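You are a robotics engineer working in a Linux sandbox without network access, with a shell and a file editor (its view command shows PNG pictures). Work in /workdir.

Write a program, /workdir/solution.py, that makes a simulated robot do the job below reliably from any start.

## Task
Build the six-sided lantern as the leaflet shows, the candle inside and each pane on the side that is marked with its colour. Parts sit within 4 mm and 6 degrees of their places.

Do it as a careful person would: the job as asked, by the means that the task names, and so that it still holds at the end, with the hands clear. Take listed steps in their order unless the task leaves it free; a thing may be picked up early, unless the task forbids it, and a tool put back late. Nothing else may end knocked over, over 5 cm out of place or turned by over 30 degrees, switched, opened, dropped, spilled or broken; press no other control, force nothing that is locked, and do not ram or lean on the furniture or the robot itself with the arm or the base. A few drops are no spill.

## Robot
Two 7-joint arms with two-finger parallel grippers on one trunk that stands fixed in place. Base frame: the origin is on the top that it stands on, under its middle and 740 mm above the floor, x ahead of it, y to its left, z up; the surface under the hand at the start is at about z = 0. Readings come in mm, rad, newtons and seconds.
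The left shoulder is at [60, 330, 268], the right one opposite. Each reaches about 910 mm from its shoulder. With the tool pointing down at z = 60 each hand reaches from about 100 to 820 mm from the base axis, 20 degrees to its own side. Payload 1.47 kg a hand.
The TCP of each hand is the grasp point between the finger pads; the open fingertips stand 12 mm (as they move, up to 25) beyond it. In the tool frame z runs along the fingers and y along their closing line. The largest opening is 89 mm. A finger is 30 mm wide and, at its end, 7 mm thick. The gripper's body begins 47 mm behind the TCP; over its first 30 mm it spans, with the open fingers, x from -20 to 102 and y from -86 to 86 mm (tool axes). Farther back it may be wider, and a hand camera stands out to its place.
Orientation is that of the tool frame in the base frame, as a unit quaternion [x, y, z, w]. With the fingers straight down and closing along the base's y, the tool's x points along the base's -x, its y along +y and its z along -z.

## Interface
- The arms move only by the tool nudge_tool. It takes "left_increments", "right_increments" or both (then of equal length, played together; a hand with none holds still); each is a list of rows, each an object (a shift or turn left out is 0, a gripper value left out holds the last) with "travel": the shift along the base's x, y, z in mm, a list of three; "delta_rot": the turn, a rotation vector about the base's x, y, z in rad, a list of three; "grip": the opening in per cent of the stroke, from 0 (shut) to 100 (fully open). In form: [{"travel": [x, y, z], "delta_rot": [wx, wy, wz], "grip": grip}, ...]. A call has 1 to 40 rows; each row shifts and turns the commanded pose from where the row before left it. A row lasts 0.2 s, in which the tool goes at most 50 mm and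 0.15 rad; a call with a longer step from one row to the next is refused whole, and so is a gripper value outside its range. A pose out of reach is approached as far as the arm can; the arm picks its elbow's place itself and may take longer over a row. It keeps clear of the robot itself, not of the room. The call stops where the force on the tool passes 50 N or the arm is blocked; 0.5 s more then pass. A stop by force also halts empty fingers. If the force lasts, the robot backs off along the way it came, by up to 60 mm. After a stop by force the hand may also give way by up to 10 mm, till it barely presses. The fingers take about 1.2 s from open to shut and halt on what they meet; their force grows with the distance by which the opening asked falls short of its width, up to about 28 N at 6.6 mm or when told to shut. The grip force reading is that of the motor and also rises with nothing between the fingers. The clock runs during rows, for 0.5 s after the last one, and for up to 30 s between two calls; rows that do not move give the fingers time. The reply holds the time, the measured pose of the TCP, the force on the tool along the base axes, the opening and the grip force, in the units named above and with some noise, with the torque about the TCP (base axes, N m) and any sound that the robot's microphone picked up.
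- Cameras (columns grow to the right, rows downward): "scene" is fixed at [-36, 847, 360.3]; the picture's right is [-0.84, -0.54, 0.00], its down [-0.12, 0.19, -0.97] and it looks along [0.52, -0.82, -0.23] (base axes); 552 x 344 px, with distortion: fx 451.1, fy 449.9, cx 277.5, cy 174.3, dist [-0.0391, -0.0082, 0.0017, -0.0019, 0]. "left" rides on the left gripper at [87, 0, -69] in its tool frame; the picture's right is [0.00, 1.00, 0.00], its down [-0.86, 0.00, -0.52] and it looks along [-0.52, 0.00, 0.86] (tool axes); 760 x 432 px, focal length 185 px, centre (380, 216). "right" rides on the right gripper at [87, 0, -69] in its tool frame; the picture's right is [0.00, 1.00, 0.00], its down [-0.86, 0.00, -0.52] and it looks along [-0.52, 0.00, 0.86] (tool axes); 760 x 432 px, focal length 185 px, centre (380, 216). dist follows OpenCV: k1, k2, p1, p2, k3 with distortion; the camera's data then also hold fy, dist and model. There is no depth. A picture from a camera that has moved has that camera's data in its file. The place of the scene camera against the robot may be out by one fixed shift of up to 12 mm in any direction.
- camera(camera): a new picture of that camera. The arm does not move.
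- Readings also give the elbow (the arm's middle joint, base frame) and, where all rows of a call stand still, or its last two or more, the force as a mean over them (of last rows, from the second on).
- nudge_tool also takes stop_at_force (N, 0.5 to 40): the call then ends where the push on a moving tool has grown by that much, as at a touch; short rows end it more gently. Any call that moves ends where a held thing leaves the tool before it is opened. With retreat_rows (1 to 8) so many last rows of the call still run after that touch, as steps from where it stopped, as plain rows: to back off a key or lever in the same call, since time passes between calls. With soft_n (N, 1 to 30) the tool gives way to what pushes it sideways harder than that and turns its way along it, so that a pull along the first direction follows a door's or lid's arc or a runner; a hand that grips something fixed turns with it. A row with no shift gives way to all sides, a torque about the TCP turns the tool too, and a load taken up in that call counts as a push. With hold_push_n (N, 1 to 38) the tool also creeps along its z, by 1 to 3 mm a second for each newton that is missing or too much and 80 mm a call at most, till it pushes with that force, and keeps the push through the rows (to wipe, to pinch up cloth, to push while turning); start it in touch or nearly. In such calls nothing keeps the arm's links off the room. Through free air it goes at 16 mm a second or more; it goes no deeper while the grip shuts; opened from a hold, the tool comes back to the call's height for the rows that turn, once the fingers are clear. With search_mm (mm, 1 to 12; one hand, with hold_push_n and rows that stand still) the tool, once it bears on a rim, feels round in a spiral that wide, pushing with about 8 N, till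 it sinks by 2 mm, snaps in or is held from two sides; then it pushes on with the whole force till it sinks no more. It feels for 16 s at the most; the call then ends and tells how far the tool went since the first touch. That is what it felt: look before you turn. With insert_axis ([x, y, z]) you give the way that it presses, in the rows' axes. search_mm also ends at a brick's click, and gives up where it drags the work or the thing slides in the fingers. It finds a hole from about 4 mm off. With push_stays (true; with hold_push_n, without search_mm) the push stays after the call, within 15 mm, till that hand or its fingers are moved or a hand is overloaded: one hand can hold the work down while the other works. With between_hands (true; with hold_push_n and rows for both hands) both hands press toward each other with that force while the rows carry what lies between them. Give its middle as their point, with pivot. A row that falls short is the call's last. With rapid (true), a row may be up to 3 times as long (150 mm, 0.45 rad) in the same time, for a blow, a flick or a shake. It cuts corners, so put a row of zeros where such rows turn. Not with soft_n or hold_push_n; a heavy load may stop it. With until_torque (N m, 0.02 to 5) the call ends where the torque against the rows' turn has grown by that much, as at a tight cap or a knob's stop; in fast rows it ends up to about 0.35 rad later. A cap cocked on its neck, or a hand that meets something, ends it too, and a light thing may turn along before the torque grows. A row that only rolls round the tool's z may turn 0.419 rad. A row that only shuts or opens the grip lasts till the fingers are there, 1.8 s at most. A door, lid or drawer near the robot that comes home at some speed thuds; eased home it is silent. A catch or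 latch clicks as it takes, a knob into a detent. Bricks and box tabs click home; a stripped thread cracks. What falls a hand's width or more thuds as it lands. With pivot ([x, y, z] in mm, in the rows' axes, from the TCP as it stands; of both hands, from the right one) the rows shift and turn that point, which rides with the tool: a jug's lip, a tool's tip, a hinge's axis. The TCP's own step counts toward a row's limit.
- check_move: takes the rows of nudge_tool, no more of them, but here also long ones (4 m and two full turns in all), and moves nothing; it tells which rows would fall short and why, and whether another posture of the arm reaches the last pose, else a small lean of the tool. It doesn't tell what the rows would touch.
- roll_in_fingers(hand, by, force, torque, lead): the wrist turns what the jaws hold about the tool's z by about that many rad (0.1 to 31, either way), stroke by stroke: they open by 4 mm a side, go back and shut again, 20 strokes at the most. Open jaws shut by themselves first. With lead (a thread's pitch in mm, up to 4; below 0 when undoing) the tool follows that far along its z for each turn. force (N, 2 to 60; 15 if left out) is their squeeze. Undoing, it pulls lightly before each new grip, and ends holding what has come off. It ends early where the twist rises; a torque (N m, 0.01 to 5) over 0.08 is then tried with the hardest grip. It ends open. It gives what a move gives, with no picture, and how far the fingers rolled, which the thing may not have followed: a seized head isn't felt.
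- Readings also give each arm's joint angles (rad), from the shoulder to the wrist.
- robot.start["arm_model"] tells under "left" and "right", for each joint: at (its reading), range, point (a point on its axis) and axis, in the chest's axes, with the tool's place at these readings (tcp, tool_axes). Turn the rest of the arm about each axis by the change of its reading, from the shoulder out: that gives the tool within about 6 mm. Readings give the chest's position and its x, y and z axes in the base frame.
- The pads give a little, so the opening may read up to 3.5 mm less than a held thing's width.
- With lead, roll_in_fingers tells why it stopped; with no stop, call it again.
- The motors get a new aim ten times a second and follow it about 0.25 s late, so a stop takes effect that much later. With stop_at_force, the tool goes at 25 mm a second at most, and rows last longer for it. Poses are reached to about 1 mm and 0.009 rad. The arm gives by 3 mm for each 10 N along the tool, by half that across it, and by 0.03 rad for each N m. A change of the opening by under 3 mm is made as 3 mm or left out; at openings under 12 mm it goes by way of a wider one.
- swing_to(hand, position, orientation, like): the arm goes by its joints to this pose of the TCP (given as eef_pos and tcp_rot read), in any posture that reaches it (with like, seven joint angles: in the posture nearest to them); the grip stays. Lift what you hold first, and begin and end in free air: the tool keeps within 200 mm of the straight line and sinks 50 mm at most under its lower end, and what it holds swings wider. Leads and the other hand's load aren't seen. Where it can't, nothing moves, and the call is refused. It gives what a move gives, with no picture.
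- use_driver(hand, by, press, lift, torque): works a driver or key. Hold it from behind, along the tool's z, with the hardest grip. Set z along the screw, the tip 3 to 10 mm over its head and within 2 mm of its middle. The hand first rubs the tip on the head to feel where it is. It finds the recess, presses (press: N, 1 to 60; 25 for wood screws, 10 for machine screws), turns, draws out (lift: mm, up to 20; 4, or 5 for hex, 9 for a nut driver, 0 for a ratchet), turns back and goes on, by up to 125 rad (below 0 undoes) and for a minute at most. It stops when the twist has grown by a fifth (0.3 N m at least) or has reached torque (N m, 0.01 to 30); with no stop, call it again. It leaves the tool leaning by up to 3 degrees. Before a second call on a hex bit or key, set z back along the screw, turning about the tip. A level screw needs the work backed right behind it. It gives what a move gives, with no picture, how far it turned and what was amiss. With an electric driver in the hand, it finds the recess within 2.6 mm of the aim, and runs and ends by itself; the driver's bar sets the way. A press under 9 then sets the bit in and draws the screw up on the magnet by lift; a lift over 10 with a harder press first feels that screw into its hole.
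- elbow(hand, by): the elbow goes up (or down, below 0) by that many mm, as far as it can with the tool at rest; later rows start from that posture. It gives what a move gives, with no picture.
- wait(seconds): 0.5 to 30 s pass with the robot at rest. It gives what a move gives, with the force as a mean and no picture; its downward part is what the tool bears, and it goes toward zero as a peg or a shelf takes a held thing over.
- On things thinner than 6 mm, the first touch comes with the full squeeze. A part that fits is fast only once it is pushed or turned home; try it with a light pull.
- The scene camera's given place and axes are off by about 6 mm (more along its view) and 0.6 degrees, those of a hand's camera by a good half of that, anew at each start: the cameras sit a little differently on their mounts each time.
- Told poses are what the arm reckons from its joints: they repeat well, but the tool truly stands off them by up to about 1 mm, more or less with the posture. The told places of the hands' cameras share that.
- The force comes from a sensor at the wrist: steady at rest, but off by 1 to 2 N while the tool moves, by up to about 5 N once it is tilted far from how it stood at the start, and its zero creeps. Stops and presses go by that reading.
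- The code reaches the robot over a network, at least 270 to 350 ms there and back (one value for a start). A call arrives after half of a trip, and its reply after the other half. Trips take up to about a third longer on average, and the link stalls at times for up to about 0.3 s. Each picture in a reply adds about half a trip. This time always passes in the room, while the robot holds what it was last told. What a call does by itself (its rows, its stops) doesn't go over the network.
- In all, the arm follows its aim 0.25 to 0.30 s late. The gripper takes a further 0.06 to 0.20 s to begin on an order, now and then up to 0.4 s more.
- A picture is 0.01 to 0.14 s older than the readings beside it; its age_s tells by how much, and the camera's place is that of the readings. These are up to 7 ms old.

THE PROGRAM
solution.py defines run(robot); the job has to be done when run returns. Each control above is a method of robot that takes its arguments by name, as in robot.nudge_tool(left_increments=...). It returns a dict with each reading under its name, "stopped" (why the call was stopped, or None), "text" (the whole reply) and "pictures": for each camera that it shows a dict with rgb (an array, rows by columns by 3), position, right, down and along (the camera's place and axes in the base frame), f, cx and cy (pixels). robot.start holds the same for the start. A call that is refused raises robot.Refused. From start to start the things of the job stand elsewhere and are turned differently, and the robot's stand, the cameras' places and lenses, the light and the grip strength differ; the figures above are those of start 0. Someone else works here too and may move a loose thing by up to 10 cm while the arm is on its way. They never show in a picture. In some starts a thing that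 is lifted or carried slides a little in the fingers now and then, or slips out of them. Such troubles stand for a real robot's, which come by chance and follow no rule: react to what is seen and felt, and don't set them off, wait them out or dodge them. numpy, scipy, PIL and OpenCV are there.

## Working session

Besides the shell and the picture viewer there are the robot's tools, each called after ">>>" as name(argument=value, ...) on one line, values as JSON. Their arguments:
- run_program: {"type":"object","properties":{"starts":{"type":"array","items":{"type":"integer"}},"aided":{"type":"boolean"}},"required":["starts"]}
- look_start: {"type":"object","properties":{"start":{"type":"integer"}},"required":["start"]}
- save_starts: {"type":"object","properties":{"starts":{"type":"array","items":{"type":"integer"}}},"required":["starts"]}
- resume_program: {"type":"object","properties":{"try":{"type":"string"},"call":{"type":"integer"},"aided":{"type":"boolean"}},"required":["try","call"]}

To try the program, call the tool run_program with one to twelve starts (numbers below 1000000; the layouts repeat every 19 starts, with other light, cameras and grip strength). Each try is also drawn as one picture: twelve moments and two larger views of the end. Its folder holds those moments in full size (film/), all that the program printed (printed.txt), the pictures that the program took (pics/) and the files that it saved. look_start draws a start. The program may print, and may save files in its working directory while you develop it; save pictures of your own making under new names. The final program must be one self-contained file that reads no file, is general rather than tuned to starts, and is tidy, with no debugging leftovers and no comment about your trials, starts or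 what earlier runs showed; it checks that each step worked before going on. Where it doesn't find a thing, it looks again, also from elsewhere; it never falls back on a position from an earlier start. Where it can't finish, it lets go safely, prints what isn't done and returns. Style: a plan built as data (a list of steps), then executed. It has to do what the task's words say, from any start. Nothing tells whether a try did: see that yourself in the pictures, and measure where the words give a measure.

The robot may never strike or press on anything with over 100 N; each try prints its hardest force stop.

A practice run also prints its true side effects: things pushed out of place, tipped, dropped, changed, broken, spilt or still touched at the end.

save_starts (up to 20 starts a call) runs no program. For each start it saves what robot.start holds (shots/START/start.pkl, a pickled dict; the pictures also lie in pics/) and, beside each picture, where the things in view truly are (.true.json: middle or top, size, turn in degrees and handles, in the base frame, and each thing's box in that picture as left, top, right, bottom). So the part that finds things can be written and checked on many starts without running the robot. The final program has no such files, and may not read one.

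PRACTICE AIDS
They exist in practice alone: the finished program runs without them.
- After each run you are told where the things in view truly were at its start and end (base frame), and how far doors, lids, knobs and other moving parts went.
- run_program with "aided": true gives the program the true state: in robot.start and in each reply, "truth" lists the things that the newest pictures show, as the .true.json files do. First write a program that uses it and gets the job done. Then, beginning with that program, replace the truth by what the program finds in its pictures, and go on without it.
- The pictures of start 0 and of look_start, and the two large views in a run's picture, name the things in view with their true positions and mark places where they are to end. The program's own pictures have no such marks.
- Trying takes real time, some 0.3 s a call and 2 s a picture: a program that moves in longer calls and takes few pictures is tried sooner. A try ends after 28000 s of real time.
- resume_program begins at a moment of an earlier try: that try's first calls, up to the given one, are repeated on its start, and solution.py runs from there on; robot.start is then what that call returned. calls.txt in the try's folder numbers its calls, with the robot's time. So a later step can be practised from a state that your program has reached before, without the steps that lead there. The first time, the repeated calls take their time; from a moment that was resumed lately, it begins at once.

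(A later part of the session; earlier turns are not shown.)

```bash
cd /workdir && ls && wc -l src/* && cat mk.sh spy.py inject.py ed.py
```

```text
calib0.py
candles.txt
dev.py
drop.py
e1.py
e2.py
e3.py
e4.py
e5.py
e6.py
e7.py
e8.py
ed.py
exp.py
exp_pane.py
exp_tips.py
held.pkl
inject.py
layouts.png
layouts.py
lib.py
loose.py
m_left.png
m_right.png
m_scene.png
meas.py
mk.sh
mkexp.py
mkheld.py
mkset.py
o1.txt
o2.txt
pics
proto.py
proto_full.py
rect.py
runs
set23.pkl
shots
solution.py
spy.py
src
src_v22
src_v23
src_v24
start0
strays.pkl
strayset.pkl
t1.py
t10.py
t11.py
t12.py
t13.py
t14.py
t15.py
t16.py
t17.py
t18.py
t2.py
t20.py
t21.py
t22.py
t23.py
t24.py
t25.py
t26.py
t27.py
t28.py
t3.py
t30.py
t31.py
t32.py
t33.py
t34.py
t35.py
t36.py
t37.py
t38.py
t39.py
t4.py
t40.py
t41.py
t5.py
t6.py
t7.py
t8.py
t9.py
v.png
v2.png
   80 src/a_head.py
  203 src/b_shapes.py
  145 src/c_vision.py
  279 src/d_search.py
  333 src/e_hands.py
  435 src/f_world.py
  406 src/g_job.py
 1881 total
#!/bin/bash
cd /workdir; cat src/[a-y]_*.py > solution.py; for f in "$@"; do cat $f >> solution.py; done; python3 -c "import ast;ast.parse(open('solution.py').read())"; wc -l solution.py


# ======== development wrapper
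import pickle,builtins,time,inspect,traceback
def log(*a):
    with open('log.txt','a') as f: builtins.print(*a,file=f)
def print(*a): log('PRINT',SPY.n,*a); builtins.print(f'[{SPY.n}]',*(str(x)[:170] for x in a))
def ps(at): return 'None' if at is None else '%.1f %.1f %.1f y%.1f l%.1f'%(*at[:3,3],yaw_of(at),lean_of(at))
def callers(): return '<'.join(f.function for f in inspect.stack(0)[2:9] if f.function not in('call','w','look','<genexpr>','<listcomp>','run','run0','carry_out','ap','advance','make_move','send','<module>'))
class Spy:
    def __init__(s,robot): s.r=robot; s.start=robot.start; s.Refused=robot.Refused; s.n=0; s.last=robot.start; s.truth=None; s.B=None
    def __getattr__(s,name):
        def call(**kw):
            r=getattr(s.r,name)(**kw); s.n+=1
            if name=='camera':
                hn=kw['camera']; h=s.B.hands[hn=='right']; T=s.B.table; s.truth=r.get('truth')
                state=dict(things=[t.at for t in T.things],parts=[(p.kind.name,p.colour,p.thing and (T.things+[T.ground]).index(p.thing),p.local,p.fitted) for p in T.parts],marks=T.marks,part=h.part and T.parts.index(h.part),as_taken=h.known,held=h.held)
                pickle.dump(dict(p=dict(r['pictures'][hn]),hand=hn,read={k:v for k,v in s.last.items() if k not in('pictures','text','truth')},truth=r.get('truth'),tag=callers(),mount=h.mount,state=state),open(f'p{s.n:03d}.pkl','wb'))
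            elif name=='check_move':
                if r.get('would fall short'): log('   check',r['text'][:250])
            else:
                s.last=r
                if r['stopped'] and 'as was asked' not in r['stopped']: print('stopped',callers(),r['stopped'][:70],r['left_eef_pos' if 'left hand' in r['stopped'] else 'right_eef_pos'])
                if 'out of reach' in r['text']: print('REACH',callers(),[l for l in r['text'].split('\n') if 'out of reach' in l][0][50:])
                if 'sound' in r['text'] or 'heard' in r['text']: print('SOUND',[l for l in r['text'].split('\n') if 'sound' in l or 'heard' in l])
                if 'leant' in r['text']: print('LEANT',callers())
            return r
        return call
def spy(owner,name,text):
    f=getattr(owner,name) if owner else globals()[name]
    def w(*a,**k):
        r=f(*a,**k); t=text(r,*a,**k)
        if t: log(f'[{SPY.n} {SPY.last["time_s"]:.0f}s]',t)
        return r
    setattr(owner,name,w) if owner else globals().__setitem__(name,w)
LASTFIT=[None]
spy(None,'fit',lambda r,*a,**k:LASTFIT.__setitem__(0,r))
spy(Table,'track',lambda r,T,v,th,load:(r or print('LOST',th.name,'%.2f'%LASTFIT[0].share,LASTFIT[0].count,callers())) and f'  track {th.name} {ps(th.at)} s{LASTFIT[0].share:.2f} n{LASTFIT[0].count}')
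spy(Table,'search',lambda r,T,v,th,**k:f'search {th.name} {k} {r and ps(r.at)} {r and round(r.share,2)}')
spy(Table,'locate',lambda r,T,v,p,g:f'  locate {p.kind.name} {untwist(inverse(g[0])@r.at).round(1)} s{r.share:.2f} n{r.count} sd {r.spread.round(1)}')
spy(Builder,'calibrate',lambda r,B,h:f'calib {h.name} {untwist(h.mount).round(2)} s{LASTFIT[0].share:.2f}')
ap0=Builder.approach
def ap(B,o):
    try: r=ap0(B,o)
    except NoWay: print('NO WAY',o.__name__); raise
    if r.grip and r.part.thing is B.table.ground: print('WAY',r.grip.purpose,r.hand.name,'cost %.0f lean %.0f'%(r.grip.cost,lean_of(r.part.at@r.grip.tool)))
    return r
Builder.approach=ap
spy(Builder,'approach',lambda r,B,o:(f'{name_of(r.part.colour,r.part.kind.name).upper()} {r.hand.name} turn {heading_of(r.grip.tool):.0f} lean {lean_of(r.grip.tool):.0f} r {r.hand.polar(r.path[0])[0]:.0f} wrist {r.hand.wrist(r.path[0]):.0f} {r.hand.wrist(r.path[-1]):.0f} cost {r.grip.cost}' if r.grip else print('SHOVE',r.hand.name,r.path[1][:3,3].round(),r.path[-2][:3,3].round())))
spy(Hand,'swing',lambda r,h,*a:'travel' in callers() and print('REPOSTURE',h.name,callers()))
MID=dict(post=62,pane=54,candle=34,roof=51); KEY=dict(post='post',pane='pane',candle='votive',roof='roof')
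def versus(part,at):
    c=apply(at,[0,0,MID[part.kind.name]]); T=[t for t in SPY.truth or [] if t['name'].endswith(KEY[part.kind.name])]
    if not T: return f'{c.round()} lean {lean_of(at):.0f} yaw {yaw_of(at):.0f}'
    t=min(T,key=lambda t:np.linalg.norm(c-t['centre']))
    return f"{c.round()} err {(c-t['centre']).round(1)} lean {lean_of(at):.1f}/{t['tilt']} yaw {yaw_of(at):.0f}/{t['yaw']:.0f}"
spy(None,'fit_from_two_sides',lambda r,V,p,h:print('TWO SIDES',p.kind.name,'s%.2f'%LASTFIT[0].share,None if r is None else f'{untwist(inverse(h)@r).round(1)} {versus(p,V[0].tool@r)}'))
spy(Table,'track_stray',lambda r,T,v,p:f'  stray {r} s{LASTFIT[0].share:.2f} n{LASTFIT[0].count} {versus(p,p.at)}')
spy(Hand,'close_on',lambda r,h,g,o,gr:f'  close {r} opening {h.read("opening")} miss {untwist(inverse(g)@h.at).round(1)} force {h.read("ft_force")}')
spy(None,'fit_in_hand',lambda r,v,p,h,o:'  in hand '+('None' if r is None else f'{untwist(inverse(h)@r).round(1)} s{LASTFIT[0].share:.2f}'))
spy(Hand,'push_home',lambda r,h,g,d:((r is None or r>np.clip(d/3,4,7)) and print(f'JAM {h.part.kind.name} {r and round(r,1)}')) or f'  short {r and round(r,1)} miss {untwist(inverse(g)@h.at).round(1)}')
spy(Table,'sits',lambda r,T,v,p:None if r else 'NOT SITTING' if 'look_for' in callers() else print('NOT SITTING',p.kind.name))
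spy(Hand,'look',lambda r,h:None)
def strays():
    out=[]
    for t in SPY.truth or []:
        if t['name'].split()[-1] in('post','pane','votive','roof') and (t['tilt']>4): out.append((t['name'],t['centre'],t['yaw'],t['tilt']))
    return out
spy(Builder,'look_for',lambda r,B,p,*a:print('FOUND',p.thing and (p.thing.name,versus(p,p.at)),'' if p.thing else strays()))
run0=globals().get("run0",run)
def run(robot):
    global SPY
    np.set_printoptions(precision=2,suppress=True,linewidth=200)
    SPY=Spy(robot); init=Builder.__init__
    def w(B,r): init(B,r); SPY.B=B
    Builder.__init__=w
    try: run0(SPY)
    finally: Builder.__init__=init
    builtins.print('time',SPY.last['time_s'],'cpu %.0f'%time.process_time())

# ======== development faults
put0=Builder.put; DONE=set(); PICK={}
def put(B,hand,seat):
    n=sum(p.fitted for p in B.table.parts)
    if not PICK:
        rng=np.random.default_rng(int(abs(B.table.plinth.at[0,3])*1000))
        PICK.update(rng=rng,drops={int(rng.integers(1,7)),int(rng.integers(7,10)),int(rng.integers(10,13)),int(rng.choice([0,13,rng.integers(1,7)]))})
    if n not in DONE and seat.thing is B.table.plinth:
        DONE.add(n); rng=PICK['rng']
        if n in PICK['drops']:
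            end=at_height(seat.thing.at@seat.local@inverse(hand.held),280)
            path=hand.arc(hand.at,end); u=rng.uniform(-0.2,1.1); k=max(0,int(min(u,1)*len(path))-2)
            rows=rows_along(hand.at,path); still=[{"travel":[0,0,0]}]
            hand.send(rows[:k]+[dict(r,grip=min(100,(hand.grasp.width+14)/0.89)) for r in (rows[k:k+4] if u>0 else still*3)])
            hand.grip(hand.grasp.opening)
            raise Trouble('INJECTED DROP u %.2f'%u)
    return put0(B,hand,seat)
Builder.put=put
def sub(path, old, new, count=1):
    s=open(path).read(); assert s.count(old)>=1, (path, old[:60]); open(path,'w').write(s.replace(old,new,count))
def cut(path, a, b, new):
    s=open(path).read(); i=s.index(a); j=s.index(b,i) if b else len(s); open(path,'w').write(s[:i]+new+s[j:])
A,B,C,D,E,F,G=('src/%s.py'%n for n in 'a_head b_shapes c_vision d_search e_hands f_world g_job'.split())
```

```bash
cd /workdir && cat src/a_head.py src/b_shapes.py src/e_hands.py
```

```text
"""Builds the six-sided lantern: candle, six posts, six panes, roof.

Every part is found with the hand cameras by fitting its known shape to the pictures. Lengths are in mm, angles
in degrees, and a place is a 4 x 4 matrix in the base frame.
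"""
from collections import namedtuple
from contextlib import suppress
from dataclasses import dataclass
from functools import cache, cached_property, partial
from itertools import islice, permutations, product

import cv2
import numpy as np
from scipy.ndimage import gaussian_filter, gaussian_filter1d
from scipy.spatial import ConvexHull, cKDTree
from scipy.spatial.transform import Rotation


# ---------------------------------------------------------------- places

def place(x=0.0, y=0.0, z=0.0, yaw=0.0):
    return twist([x, y, z, 0, 0, yaw])


def twist(step):
    """The place given by a shift and a rotation vector."""
    return frame(Rotation.from_rotvec(np.array(step[3:], float), degrees=True).as_matrix(), step[:3])


def frame(axes, origin):
    out = np.eye(4)
    out[:3, :3], out[:3, 3] = axes, origin
    return out


def untwist(at):
    return np.r_[at[:3, 3], Rotation.from_matrix(at[:3, :3]).as_rotvec(degrees=True)]


def inverse(at):
    return frame(at[:3, :3].T, -at[:3, :3].T @ at[:3, 3])


def apply(at, points):
    return np.asarray(points, float) @ at[:3, :3].T + at[:3, 3]


def yaw_of(at):
    return np.degrees(np.arctan2(at[1, 0], at[0, 0]))


def lean_of(at):
    return np.degrees(np.arccos(min(1.0, abs(at[2, 2]))))


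def wrap(angle, period=360):
    return (angle + period / 2) % period - period / 2


def gap(a, b):
    """Level distance between two places."""
    return np.linalg.norm(a[:2, 3] - b[:2, 3])


def unit(vector):
    return vector / (np.linalg.norm(vector) + 1e-9)


def ring(radius, z, corners=24):
    turn = np.arange(corners) * 2 * np.pi / corners
    return np.column_stack([radius * np.cos(turn), radius * np.sin(turn), np.full(corners, float(z))])


def oblong(x0, x1, half_y, z):
    return np.array([[x0, -half_y, z], [x1, -half_y, z], [x1, half_y, z], [x0, half_y, z]], float)


def block(x, y, z):
    return np.array([[a, b, c] for a in x for b in y for c in z], float)


# ---------------------------------------------------------------- the kit

class Shape:
    """A rigid thing in its own frame: sharp edges, round rods, clear slabs, convex solids and patches of colour."""

    def __init__(self):
        self.edges = np.zeros((0, 2, 3))
        self.rods, self.slabs, self.solids, self.patches = [], [], [], []

    def line(self, a, b, spacing=4.0):
        a, b = np.array(a, float), np.array(b, float)
        length = np.linalg.norm(b - a)
        count = max(1, round(length / spacing))
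        points = a + (b - a) * ((np.arange(count) + 1) / (count + 1))[:, None]
        self.edges = np.vstack([self.edges, np.stack([points, np.tile((b - a) / length, (count, 1))], 1)])
        return self

    def loop(self, corners, spacing=4.0):
        for a, b in zip(corners, np.roll(corners, -1, 0)):
            self.line(a, b, spacing)
        return self

    def rod(self, radius, low, high):
        self.rods.append((np.eye(4), radius, low, high))
        return self

    def slab(self, middle, half):
        self.slabs.append((middle, np.array(half)))
        return self.solid(apply(middle, block(*[(-h, h) for h in half])))

    def solid(self, *corners):
        corners = np.vstack(corners)
        self.solids.append((corners, np.unique(ConvexHull(corners).equations.round(5), axis=0)))
        return self

    def patch(self, colour, points, weight=1.0):
        self.patches.append((colour, np.array(points, float), weight))
        return self

    def add(self, other, at):
        moved = np.stack([apply(at, other.edges[:, 0]), other.edges[:, 1] @ at[:3, :3].T], 1)
        self.edges = np.vstack([self.edges, moved])
        self.rods += [(at @ rod[0], *rod[1:]) for rod in other.rods]
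        self.slabs += [(at @ middle, half) for middle, half in other.slabs]
        self.solids += [(apply(at, corners), faces @ inverse(at)) for corners, faces in other.solids]
        self.patches += [(colour, apply(at, points), weight) for colour, points, weight in other.patches]
        return self

    @property
    def corners(self):
        return np.vstack([np.zeros((0, 3))] + [corners for corners, _ in self.solids])

    def clearance(self, points):
        """About how far each point is from the solids; below 0 inside them."""
        return np.min([(points @ faces[:, :3].T + faces[:, 3]).max(-1) for _, faces in self.solids], 0)

    @cached_property
    def filling(self):
        """Points all through the solids."""
        low, high = self.corners.min(0), self.corners.max(0)
        points = block(*(np.linspace(a, b, 3 + int((b - a) / 8)) for a, b in zip(low, high)))
        return points[self.clearance(points) < 0.5]

    def outline(self, eye):
        """Points and directions of all the edges, with the outlines of rods and slabs as seen from the eye."""
        found = [self.edges]
        for at, radius, low, high in self.rods:
            x, y, _ = apply(inverse(at), eye)
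            if np.hypot(x, y) > 1.5 * radius:
                for side in (-1, 1):
                    turn = np.arctan2(y, x) + side * np.arccos(radius / np.hypot(x, y))
                    spot = radius * np.cos(turn), radius * np.sin(turn)
                    found.append(Shape().line(*apply(at, [(*spot, low), (*spot, high)])).edges)
        for at, half in self.slabs:
            for corner, axis in product(block(*[(-h, h) for h in half]), range(3)):
                facing = np.delete(np.sign(corner) * apply(inverse(at), eye) > half, axis)
                if corner[axis] < 0 and facing.sum() == 1:
                    found.append(Shape().line(*apply(at, [corner, corner + 2 * half * np.eye(3)[axis]])).edges)
        found = np.vstack(found)
        return found[:, 0], found[:, 1]


DECK = 22.0                 # top of the plinth and of the post holder
POST_CIRCLE = 60.2
POST_LENGTH, TENON = 124.0, 14.0
PANE_WIDTH, PANE_HEIGHT = 51.0, 108.0
SLOT_FLOOR = 8.0            # where posts and panes stand in their holders
CANDLE_HEIGHT, RECESS_FLOOR = 48.5, 8.0
ROOF_SKIRT = 10.0
POST_TOP = DECK + POST_LENGTH - TENON

MARK = block([61.8], [-12, -4, 4, 12], [DECK])
PANE_FACE = block([-18, -6, 6, 18], [0], [55, 70, 85, 100])
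POST_MIDDLE = ring(1.5, POST_LENGTH, 9)
NOTCHES = [apply(place(yaw=yaw), block([5, 5.8, 6.5], [-1, 0, 1], [POST_LENGTH])) for yaw in (120, -120, 60, -60)]
SOCKETS = [place(yaw=60 * k) @ place(POST_CIRCLE, 0, DECK - TENON) for k in range(6)]
SIDES = [place(yaw=60 * k + 30) @ place(POST_CIRCLE * np.cos(np.pi / 6), 0, DECK, 90) for k in range(6)]
POST_SLOTS = [place(x, y, SLOT_FLOOR) for y in (30, -30) for x in (55, 0, -55)]
PANE_SLOTS = [place(x, y, SLOT_FLOOR) for x in (-42, 42) for y in (-55, 0, 55)]


def plinth_shape():
    shape = Shape().loop(ring(80.35, DECK, 6)).loop(ring(19.75, DECK, 36))
    shape.solid(ring(80.35, DECK, 6), ring(82, 0, 6))
    for k in range(6):
        corner, side = place(yaw=60 * k), place(yaw=60 * k + 30)
        shape.loop(apply(corner, oblong(53.4, 67.0, 5.3, DECK)), 3)
        shape.loop(apply(side, oblong(56.7, 66.85, 17.15, DECK)), 3)
        shape.patch("mark", apply(side, MARK))
        shape.patch("warm", apply(corner, [(30, 0, DECK), (45, 0, DECK), (40, 23, DECK), (72, 0, DECK)]))
        shape.patch("table", apply(side, block([82], [-30, -10, 10, 30], [0])))
    return shape


def plain_post_shape():
    shape = Shape().rod(8.9, TENON, POST_LENGTH - 2)
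    shape.solid(ring(9, TENON, 12), ring(9, POST_LENGTH - 2, 12), ring(7, POST_LENGTH, 12))
    return shape.patch("brass", block([0], [0], [45, 70, 95, 120]), 0.5)


def standing_post_shape():
    return plain_post_shape().loop(ring(9, POST_LENGTH - 1.8))


def round_post_shape():
    """A post of which it is not known how it is turned about its axis."""
    shape = plain_post_shape().rod(4.5, 0, TENON).solid(ring(4.5, 0, 12), ring(4.5, TENON, 12))
    return shape.loop(ring(4.5, 0, 12)).loop(ring(8.9, TENON, 16)).loop(ring(9, POST_LENGTH - 1.8, 16))


def post_shape():
    """A post from close by, with its tenon and its two grooves."""
    shape = plain_post_shape().loop(oblong(-5.3, 5.3, 4.0, 0), 1.5).solid(block([-5.3, 5.3], [-4, 4], [0, TENON]))
    for radius, z in ((8.9, TENON), (9, POST_LENGTH - 2), (7, POST_LENGTH)):
        rim = ring(radius, z)
        for k in sorted(set(range(24)) - {7, 8, 15, 16}):
            shape.line(rim[k], rim[(k + 1) % 24])
    for groove in (place(yaw=120), place(yaw=-120)):
        shape.line(*apply(groove, block([4.15], [-2.25, 2.25], [POST_LENGTH])), 1.5)
        for y in (-2.25, 2.25):
            shape.line(*apply(groove, block([8.7], [y], [TENON, POST_LENGTH - 2])))
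            shape.line(*apply(groove, block([4.15, 6.6], [y], [POST_LENGTH])), 1.2)
    return shape


def loose_pane_shape():
    """A pane with play in its slot: it hides what is behind it, but its edges tell nothing."""
    half = PANE_WIDTH / 2
    shape = Shape().solid(block([-half, half], [-2, 2], [0, 16]), block([-half, half], [-5, 5], [PANE_HEIGHT]))
    return shape.patch("glass", block([-18, 18], [0], [55, 95]))


def holder_shape(half_x, half_y, top, slots, slot_x, slot_y):
    shape = Shape().loop(oblong(-half_x, half_x, half_y, top), 3).loop(oblong(-half_x, half_x, half_y, 0), 5)
    for slot in slots:
        shape.loop(apply(slot, oblong(-slot_x, slot_x, slot_y, top - SLOT_FLOOR)), 3)
    shape.solid(block([-half_x, half_x], [-half_y, half_y], [0, top]))
    for colour, grow, z in (("wood", -7, top), ("table", 9, 0)):
        rim = Shape().loop(oblong(-half_x - grow, half_x + grow, half_y + grow, z), 20)
        shape.patch(colour, rim.edges[:, 0])
    return shape


def candle_shape():
    shape = Shape().rod(19, 2, CANDLE_HEIGHT).loop(ring(19, CANDLE_HEIGHT, 36)).loop(ring(18.7, 0.5, 36))
    shape.solid(ring(18.7, 0), ring(19, CANDLE_HEIGHT)).solid(ring(4, CANDLE_HEIGHT, 6), ring(4, 68, 6))
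    return shape.patch("cream", ring(13, CANDLE_HEIGHT, 12)).patch("table", ring(30, CANDLE_HEIGHT, 12))


def roof_shape():
    shape = Shape().loop(ring(76, 14, 6), 3).rod(8, 70, 88)
    shape.solid(ring(76, 0, 6), ring(76, 14, 6), ring(42, 32, 6))
    shape.solid(ring(34, 32, 12), ring(34, 45, 12), ring(24, 60, 12), ring(8, 68, 12))
    shape.solid(ring(8, 68, 12), ring(10, 92, 12), ring(3, 102, 12))
    for k in range(6):
        shape.patch("brass", apply(place(yaw=60 * k), [(66, 0, 18), (50, 29, 18), (45, 0, 30), (15, 0, 64)]))
        shape.patch("table", apply(place(yaw=60 * k + 30), block([76], [-28, 0, 28], [0])))
    return shape


POST, CANDLE, ROOF = post_shape(), candle_shape(), roof_shape()
PANE = Shape().slab(place(z=PANE_HEIGHT / 2), [PANE_WIDTH / 2, 2, PANE_HEIGHT / 2])
POST_HOLDER = holder_shape(80, 50, DECK, POST_SLOTS, 6.8, 5.3)
PANE_HOLDER = holder_shape(80, 75, 24, PANE_SLOTS, 27, 3.2)


def finger_length(opening):
    """How far the fingertips stand beyond the TCP."""
    return np.sqrt(55 ** 2 - (opening / 2 - 8) ** 2) - 29.5


def gripper_shape(opening):
    """The hand in its tool frame."""
    shape = Shape().solid(block([-38, 38], [-52, 52], [-150, -47]))
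    inner, tip = opening / 2 + 1.5, finger_length(opening)
    for side in (-1, 1):
        shape.solid(block([-16, 16], [side * inner, side * (inner + 8)], [tip]),
                    block([-17, 17], [side * inner, side * (inner + 17)], [tip - 42]))
        shape.solid(block([-18, 18], [side * (inner + 3), side * (inner + 20)], [tip - 40]),
                    block([-18, 18], [side * 10, side * (inner / 2 + 62)], [-60]))
    return shape


# ---------------------------------------------------------------- moving

TOOL_DOWN = np.diag([-1.0, 1.0, -1.0, 1.0])
STROKE = 89.0
TRAVEL_HEIGHT = 280.0
MEETING = np.array([420.0, 0.0, 250.0])         # where the hands show and pass things to each other
EXTRA_ROOMS = (0, 60, 300)  # what an elbow may stick out beyond its room, if there is no other way
TRUNK_ROOM = 150.0          # the least distance of an elbow from the trunk's axis
ELBOW_ROOM = 130.0          # what stands beside the robot is unknown, so the elbows stay this close or as they began


class Trouble(Exception):
    """A step did not go as planned."""


class NoWay(Trouble):
    """As things stand, a move cannot even be begun."""


def tool_at(spot, heading, z=None):
    """The tool pointing down at this spot, its camera looking along the heading."""
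    return place(spot[0], spot[1], spot[2] if z is None else z, heading) @ TOOL_DOWN


def nodded(angle):
    """Turns the tool about the line along which its fingers close, lifting its camera."""
    return twist([0, 0, 0, 0, angle, 0])


def heading_of(tool):
    _, _, z, w = Rotation.from_matrix((tool @ TOOL_DOWN)[:3, :3]).as_quat()
    return np.degrees(2 * np.arctan2(z, w))


def raised(at, by):
    return place(z=by) @ at


def at_height(at, z):
    return raised(at, z - at[2, 3])


def blend(a, b, share):
    turn = Rotation.from_matrix(b[:3, :3] @ a[:3, :3].T).as_rotvec()
    return frame(Rotation.from_rotvec(turn * share).as_matrix() @ a[:3, :3], a[:3, 3] + (b[:3, 3] - a[:3, 3]) * share)


def straight(a, b, step=40.0, turn=7.0):
    change = untwist(inverse(a) @ b)
    count = int(max(1, np.ceil(np.linalg.norm(change[:3]) / step), np.ceil(np.linalg.norm(change[3:]) / turn)))
    return [blend(a, b, (k + 1) / count) for k in range(count)]


def rows_along(start, path):
    return [{"travel": (b[:3, 3] - a[:3, 3]).tolist(),
             "delta_rot": Rotation.from_matrix(b[:3, :3] @ a[:3, :3].T).as_rotvec().tolist()}
            for a, b in zip([start] + path, path)]


class Arm:
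    """The links of one arm. Like the robot, it follows a path with the least turning of its joints."""

    def __init__(self, model, chest):
        self.zero, self.limits = np.array(model["at"]), np.array(model["range"])
        self.points = np.add(model["point"], chest)
        self.axes = model["axis"] / np.linalg.norm(model["axis"], axis=1, keepdims=True)
        self.tool = frame(Rotation.from_matrix(np.transpose(model["tool_axes"])).as_matrix(), np.add(model["tcp"], chest))

    def links(self, joints):
        """The tool's place, and a point on each joint's axis with that axis."""
        moved, points, axes = np.eye(4), [], []
        for point, axis, change in zip(self.points, self.axes, joints - self.zero):
            points.append(apply(moved, point))
            axes.append(moved[:3, :3] @ axis)
            turn = cv2.Rodrigues(axis * change)[0]
            moved = moved @ frame(turn, point - turn @ point)
        return moved @ self.tool, np.array(points), np.array(axes)

    def solve(self, joints, goal):
        """The posture near this one that reaches the goal, or None."""
        for _ in range(30):
            tool, points, axes = self.links(joints)
            miss = np.r_[(goal[:3, 3] - tool[:3, 3]) / 1000, cv2.Rodrigues(goal[:3, :3] @ tool[:3, :3].T)[0].ravel()]
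            if np.linalg.norm(miss) < 0.001:
                free = (joints > self.limits[:, 0] + 0.05) & (joints < self.limits[:, 1] - 0.05)
                return joints if free.all() and joints[3] > 0.7 and np.hypot(*points[3, :2]) > TRUNK_ROOM else None
            step = np.linalg.pinv(np.vstack([np.cross(axes, tool[:3, 3] - points).T / 1000, axes.T])) @ miss
            joints = joints + step / max(1, abs(step).max() / 0.2)
        return None

    def sticks_out(self, joints):
        """How far the elbow's housing stands out sideways past the shoulder."""
        _, points, axes = self.links(joints)
        outward, hub = np.sign(points[0, 1]), points[3] - 115 * axes[3]
        rim = outward * hub[1] + 45 * np.hypot(axes[3, 0], axes[3, 2])
        return max(rim, outward * points[2, 1] + 60) - abs(points[0, 1])

    def follows(self, joints, path, room):
        """Whether the arm gets along the path from this posture with that much room for its elbow."""
        for goal in path:
            joints = self.solve(joints, goal)
            if joints is None or self.sticks_out(joints) > room:
                return False
        return True


class Hand:
    """One arm with its gripper and camera. Its places are those that its camera reckons with."""

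    def __init__(self, robot, name, readings):
        self.robot, self.name, self.readings = robot, name, readings
        self.side = 1 if name == "left" else -1
        self.arm = Arm(robot.start["arm_model"][name], robot.start["chest position"])
        self.shoulder = self.arm.points[0, :2]
        self.mount = np.eye(4)
        self.offset = np.zeros(3)
        self.part = self.grasp = None                       # the part in the fingers, and how it was picked up
        self.known = self.seemed = self.held = None         # its place in the tool frame: see hold and has_slid
        self.elbow_room = max(ELBOW_ROOM, self.arm.sticks_out(np.array(self.read("joint angles"))))

    def read(self, what):
        return self.readings[f"{self.name}_{what}"]

    @property
    def at(self):
        return frame(Rotation.from_quat(self.read("tcp_rot")).as_matrix(), self.offset + self.read("eef_pos"))

    def aside(self, by=330):
        return tool_at([430, self.side * by, 330], 180)

    def level(self, back):
        """The tool pointing across to the other hand's side, that far back from where it would pass a part."""
        return tool_at(MEETING + [0, self.side * (back - 40), 0], self.side * 90) @ nodded(90)

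    def polar(self, at):
        x, y = at[:2, 3] - self.shoulder
        return np.hypot(x, y), np.degrees(np.arctan2(y, x))

    def wrist(self, at):
        """The wrist's turn from the middle of its range, where the camera looks back at the shoulder."""
        return wrap(heading_of(at) - self.polar(at)[1] - 180)

    def looking_at(self, at, wrist, z):
        """The tool over a place with the wrist turned by that much, so that its camera has a good view of it."""
        heading = self.polar(at)[1] + 180 - self.side * wrist
        return tool_at(at[:3, 3] + 30 * place(yaw=heading)[:3, 0], heading, z)

    def arc(self, a, b, step=40.0, turn=7.5):
        """A path round the shoulder on which the wrist does not pass its stop."""
        ends = np.array([[*self.polar(at), at[2, 3], self.wrist(at)] for at in (a, b)])
        leans = [inverse(tool_at(at[:3, 3], heading_of(at))) @ at for at in (a, b)]
        radius, azimuth, z, wrist = ends[1] - ends[0]
        length = np.linalg.norm([radius, np.radians(azimuth) * ends[:, 0].max(), z])
        angle = np.hypot(azimuth + wrist, np.linalg.norm(untwist(inverse(leans[0]) @ leans[1])[3:]))
        count = int(max(1, np.ceil(length / step), np.ceil(angle / turn)))
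        path = []
        for share in (np.arange(count) + 1) / count:
            radius, azimuth, z, wrist = ends[0] + (ends[1] - ends[0]) * share
            spot = np.r_[self.shoulder + radius * place(yaw=azimuth)[:2, 0], z]
            path.append(tool_at(spot, azimuth + wrist + 180) @ blend(*leans, share))
        return path

    def route(self, a, b, **pace):
        """The path between two places: up if need be, across at a safe height, and down."""
        over_a, over_b = (at_height(at, max(at[2, 3], TRAVEL_HEIGHT)) for at in (a, b))
        return straight(a, over_a, **pace) + self.arc(over_a, over_b, **pace) + straight(over_b, b, **pace)

    def posture(self, path, extra_room=0):
        """Joint angles at the path's beginning from which the arm can follow it with its elbow tucked in, or None."""
        azimuth, wrist = np.radians([self.polar(path[0])[1], self.wrist(path[0])])
        for swivel in (0, 0.4, -0.4, 0.8, -0.8, 1.2, -1.2, 1.6, -1.6):
            seed = np.array([-self.side * azimuth + swivel, 0, -swivel, 1.9, 0, 1.25, self.side * wrist])
            joints = self.arm.solve(seed, path[0])
            if joints is not None and self.arm.follows(joints, path, self.elbow_room + extra_room):
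                return joints
        return None

    def swing(self, path, joints=None):
        """Brings the hand up, and over to the high place where a path begins, in a posture that suits that path."""
        goal = path[0]
        for extra_room in EXTRA_ROOMS:
            joints = self.posture(path, extra_room) if joints is None else joints
        if joints is None:
            raise Trouble(f"the {self.name} arm does not reach there")
        self.rise()
        try:
            reply = self.robot.swing_to(hand=self.name, position=goal[:3, 3].tolist(), like=joints.tolist(),
                                        orientation=Rotation.from_matrix(goal[:3, :3]).as_quat().tolist())
        except self.robot.Refused as refusal:
            raise Trouble(f"the {self.name} arm cannot swing there ({refusal})")
        self.readings.update(reply)
        if reply["stopped"]:
            raise Trouble(f"the {self.name} arm did not get there ({reply['stopped']})")

    def send(self, rows, opening=None, **options):
        """Plays the rows, and returns why they were stopped, if they were."""
        if opening is not None:
            rows = [dict(row, grip=float(np.clip(100 * opening / STROKE, 0, 100))) for row in rows]
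        for first in range(0, len(rows), 40):
            reply = self.robot.nudge_tool(**{f"{self.name}_increments": rows[first:first + 40]}, **options)
            self.readings.update(reply)
            if reply["stopped"]:
                return reply["stopped"]
        return None

    def follow(self, path, opening=None):
        stopped = self.send(rows_along(self.at, path) + [{"travel": [0, 0, 0]}] * 2, opening)
        miss = untwist(inverse(path[-1]) @ self.at)
        if stopped or np.linalg.norm(miss[:3]) > 15 or np.linalg.norm(miss[3:]) > 4:
            raise Trouble(f"the {self.name} arm did not get there ({stopped or 'out of reach'})")

    def manages(self, path, extra_room):
        return self.arm.follows(np.array(self.read("joint angles")), path, self.elbow_room + extra_room + 15)

    def travel(self, goal):
        """Goes to the goal by a safe way, changing the arm's posture if that keeps the elbow tucked in."""
        path = self.arc(self.at, goal, 25) if gap(self.at, goal) < 25 else self.route(self.at, goal)
        high, over = (at_height(at, max(at[2, 3], TRAVEL_HEIGHT + 50)) for at in (self.at, goal))
        for extra_room in EXTRA_ROOMS:
            if self.manages(path, extra_room):
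                return self.follow(path)
            joints = self.posture([over] + straight(over, goal), extra_room)
            if joints is not None:
                self.glide(high)
                self.swing([over], joints)
                return self.glide(goal)
        raise Trouble(f"the {self.name} arm cannot get there with this grip")

    def rise(self, step=40.0):
        if self.at[2, 3] < TRAVEL_HEIGHT - 10:
            self.glide(at_height(self.at, TRAVEL_HEIGHT), step=step)

    def glide(self, goal, opening=None, step=25.0):
        self.follow(straight(self.at, goal, step), opening)

    def settle(self, goal, within=0.3):
        """Comes to the goal as closely as the joints allow."""
        for attempt in range(5):
            miss = untwist(inverse(self.at) @ goal)
            if np.linalg.norm(miss[:2]) < within + 0.04 * attempt and abs(miss[2]) < 1 and abs(miss[3:]).max() < 0.35:
                return
            self.glide(goal, step=12)
        if np.linalg.norm(self.at[:3, 3] - goal[:3, 3]) > 3:
            raise Trouble(f"the {self.name} arm is held back")

    def shift(self, by, step, opening=None, **options):
        """A straight move from the commanded place, which leaves a sideways press as it is."""
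        count = int(max(1, np.ceil(np.linalg.norm(by) / step)))
        return self.send([{"travel": (np.array(by, float) / count).tolist()}] * count, opening, **options)

    def feel(self, by, step, force, **options):
        """Shifts by that much or till it touches, and tells whether it touched."""
        return self.shift(by, step, stop_at_force=force, **options) is not None

    def feel_down(self, by, step, force, **options):
        return by > 0.2 and self.feel([0, 0, -by], step, force, **options)

    def lower(self, goal, guarded):
        """Comes down to the goal, feeling its way over the last stretch; tells whether it got there untouched."""
        self.glide(raised(goal, np.clip(self.at[2, 3] - goal[2, 3], 0, guarded)))
        return not self.feel_down(self.at[2, 3] - goal[2, 3], 5, 5)

    def push_home(self, goal, depth):
        """Pushes the part down into a seat that deep, yielding sideways at its mouth.

        Returns how far it stays short of the goal, or None if it meets nothing.
        """
        def short():
            return self.at[2, 3] - goal[2, 3]
        touched = (self.feel_down(short() - max(depth - 20, -7), 1.5, 10, soft_n=1)
                   or self.feel_down(short() - 8, 4, 8) or self.feel_down(short() + 7, 1.5, 8))
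        return short() if touched else None

    def withdraw(self):
        """Takes a level hand back from the meeting place and aside."""
        if lean_of(self.at) > 70:
            self.glide(self.level(130))
            path = self.arc(self.at, self.aside())
            if self.manages(path, 0):
                self.follow(path)
            else:
                self.swing(path[-1:])

    def can_follow(self, path):
        reply = self.robot.check_move(**{f"{self.name}_increments": rows_along(self.at, path)})
        return not reply.get("would fall short")

    def grip(self, opening):
        self.send([{}], opening)

    def close_on(self, goal, out, grasp):
        """Feels its way in to a grip and closes, or else backs out. Across a part it first finds what that lies on."""
        growth, self.grasp = finger_length(grasp.width) - finger_length(grasp.opening), grasp
        touched = self.feel(goal[:3, 3] - self.at[:3, 3] - (growth + 5) * grasp.across * out, 5 - 2 * grasp.across, 5)
        if not touched or grasp.across and (self.at[:3, 3] - goal[:3, 3]) @ out < 4:
            if grasp.across:
                self.shift(growth * out, 3)
            else:
                self.settle(goal)
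            self.grip(0)
            if self.holds():
                return True
            self.grip(grasp.opening)
        self.shift(60 * out, 10)
        return False

    def holds(self):
        return abs(self.read("opening") - self.grasp.width) < min(4, self.grasp.width / 2)

    def let_go(self):
        self.part.left_at, self.part = self.at, None
        self.grip(self.grasp.opening)

    def look(self):
        view = View(self.robot.camera(camera=self.name)["pictures"][self.name], self.mount, self.read("opening"))
        self.offset = view.tool[:3, 3] - self.read("eef_pos")
        return view

    def hold(self, held, seemed=None):
        """Notes the part's place in the tool frame, and where the hand's own camera then makes it out to be."""
        self.known = self.held = held
        self.seemed = held if seemed is None else seemed

    def has_slid(self, view, others):
        """Whether the part has moved in the fingers by more than their own camera can follow."""
        if not self.holds():
            raise Trouble("it slipped out of the fingers")
        seems = fit_in_hand(view, self.part, self.known, others)
        if seems is None or np.linalg.norm(seems[:3, 3] - self.seemed[:3, 3]) > 4:
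            return True
        self.held = seems @ inverse(self.seemed) @ self.known
        return False
```

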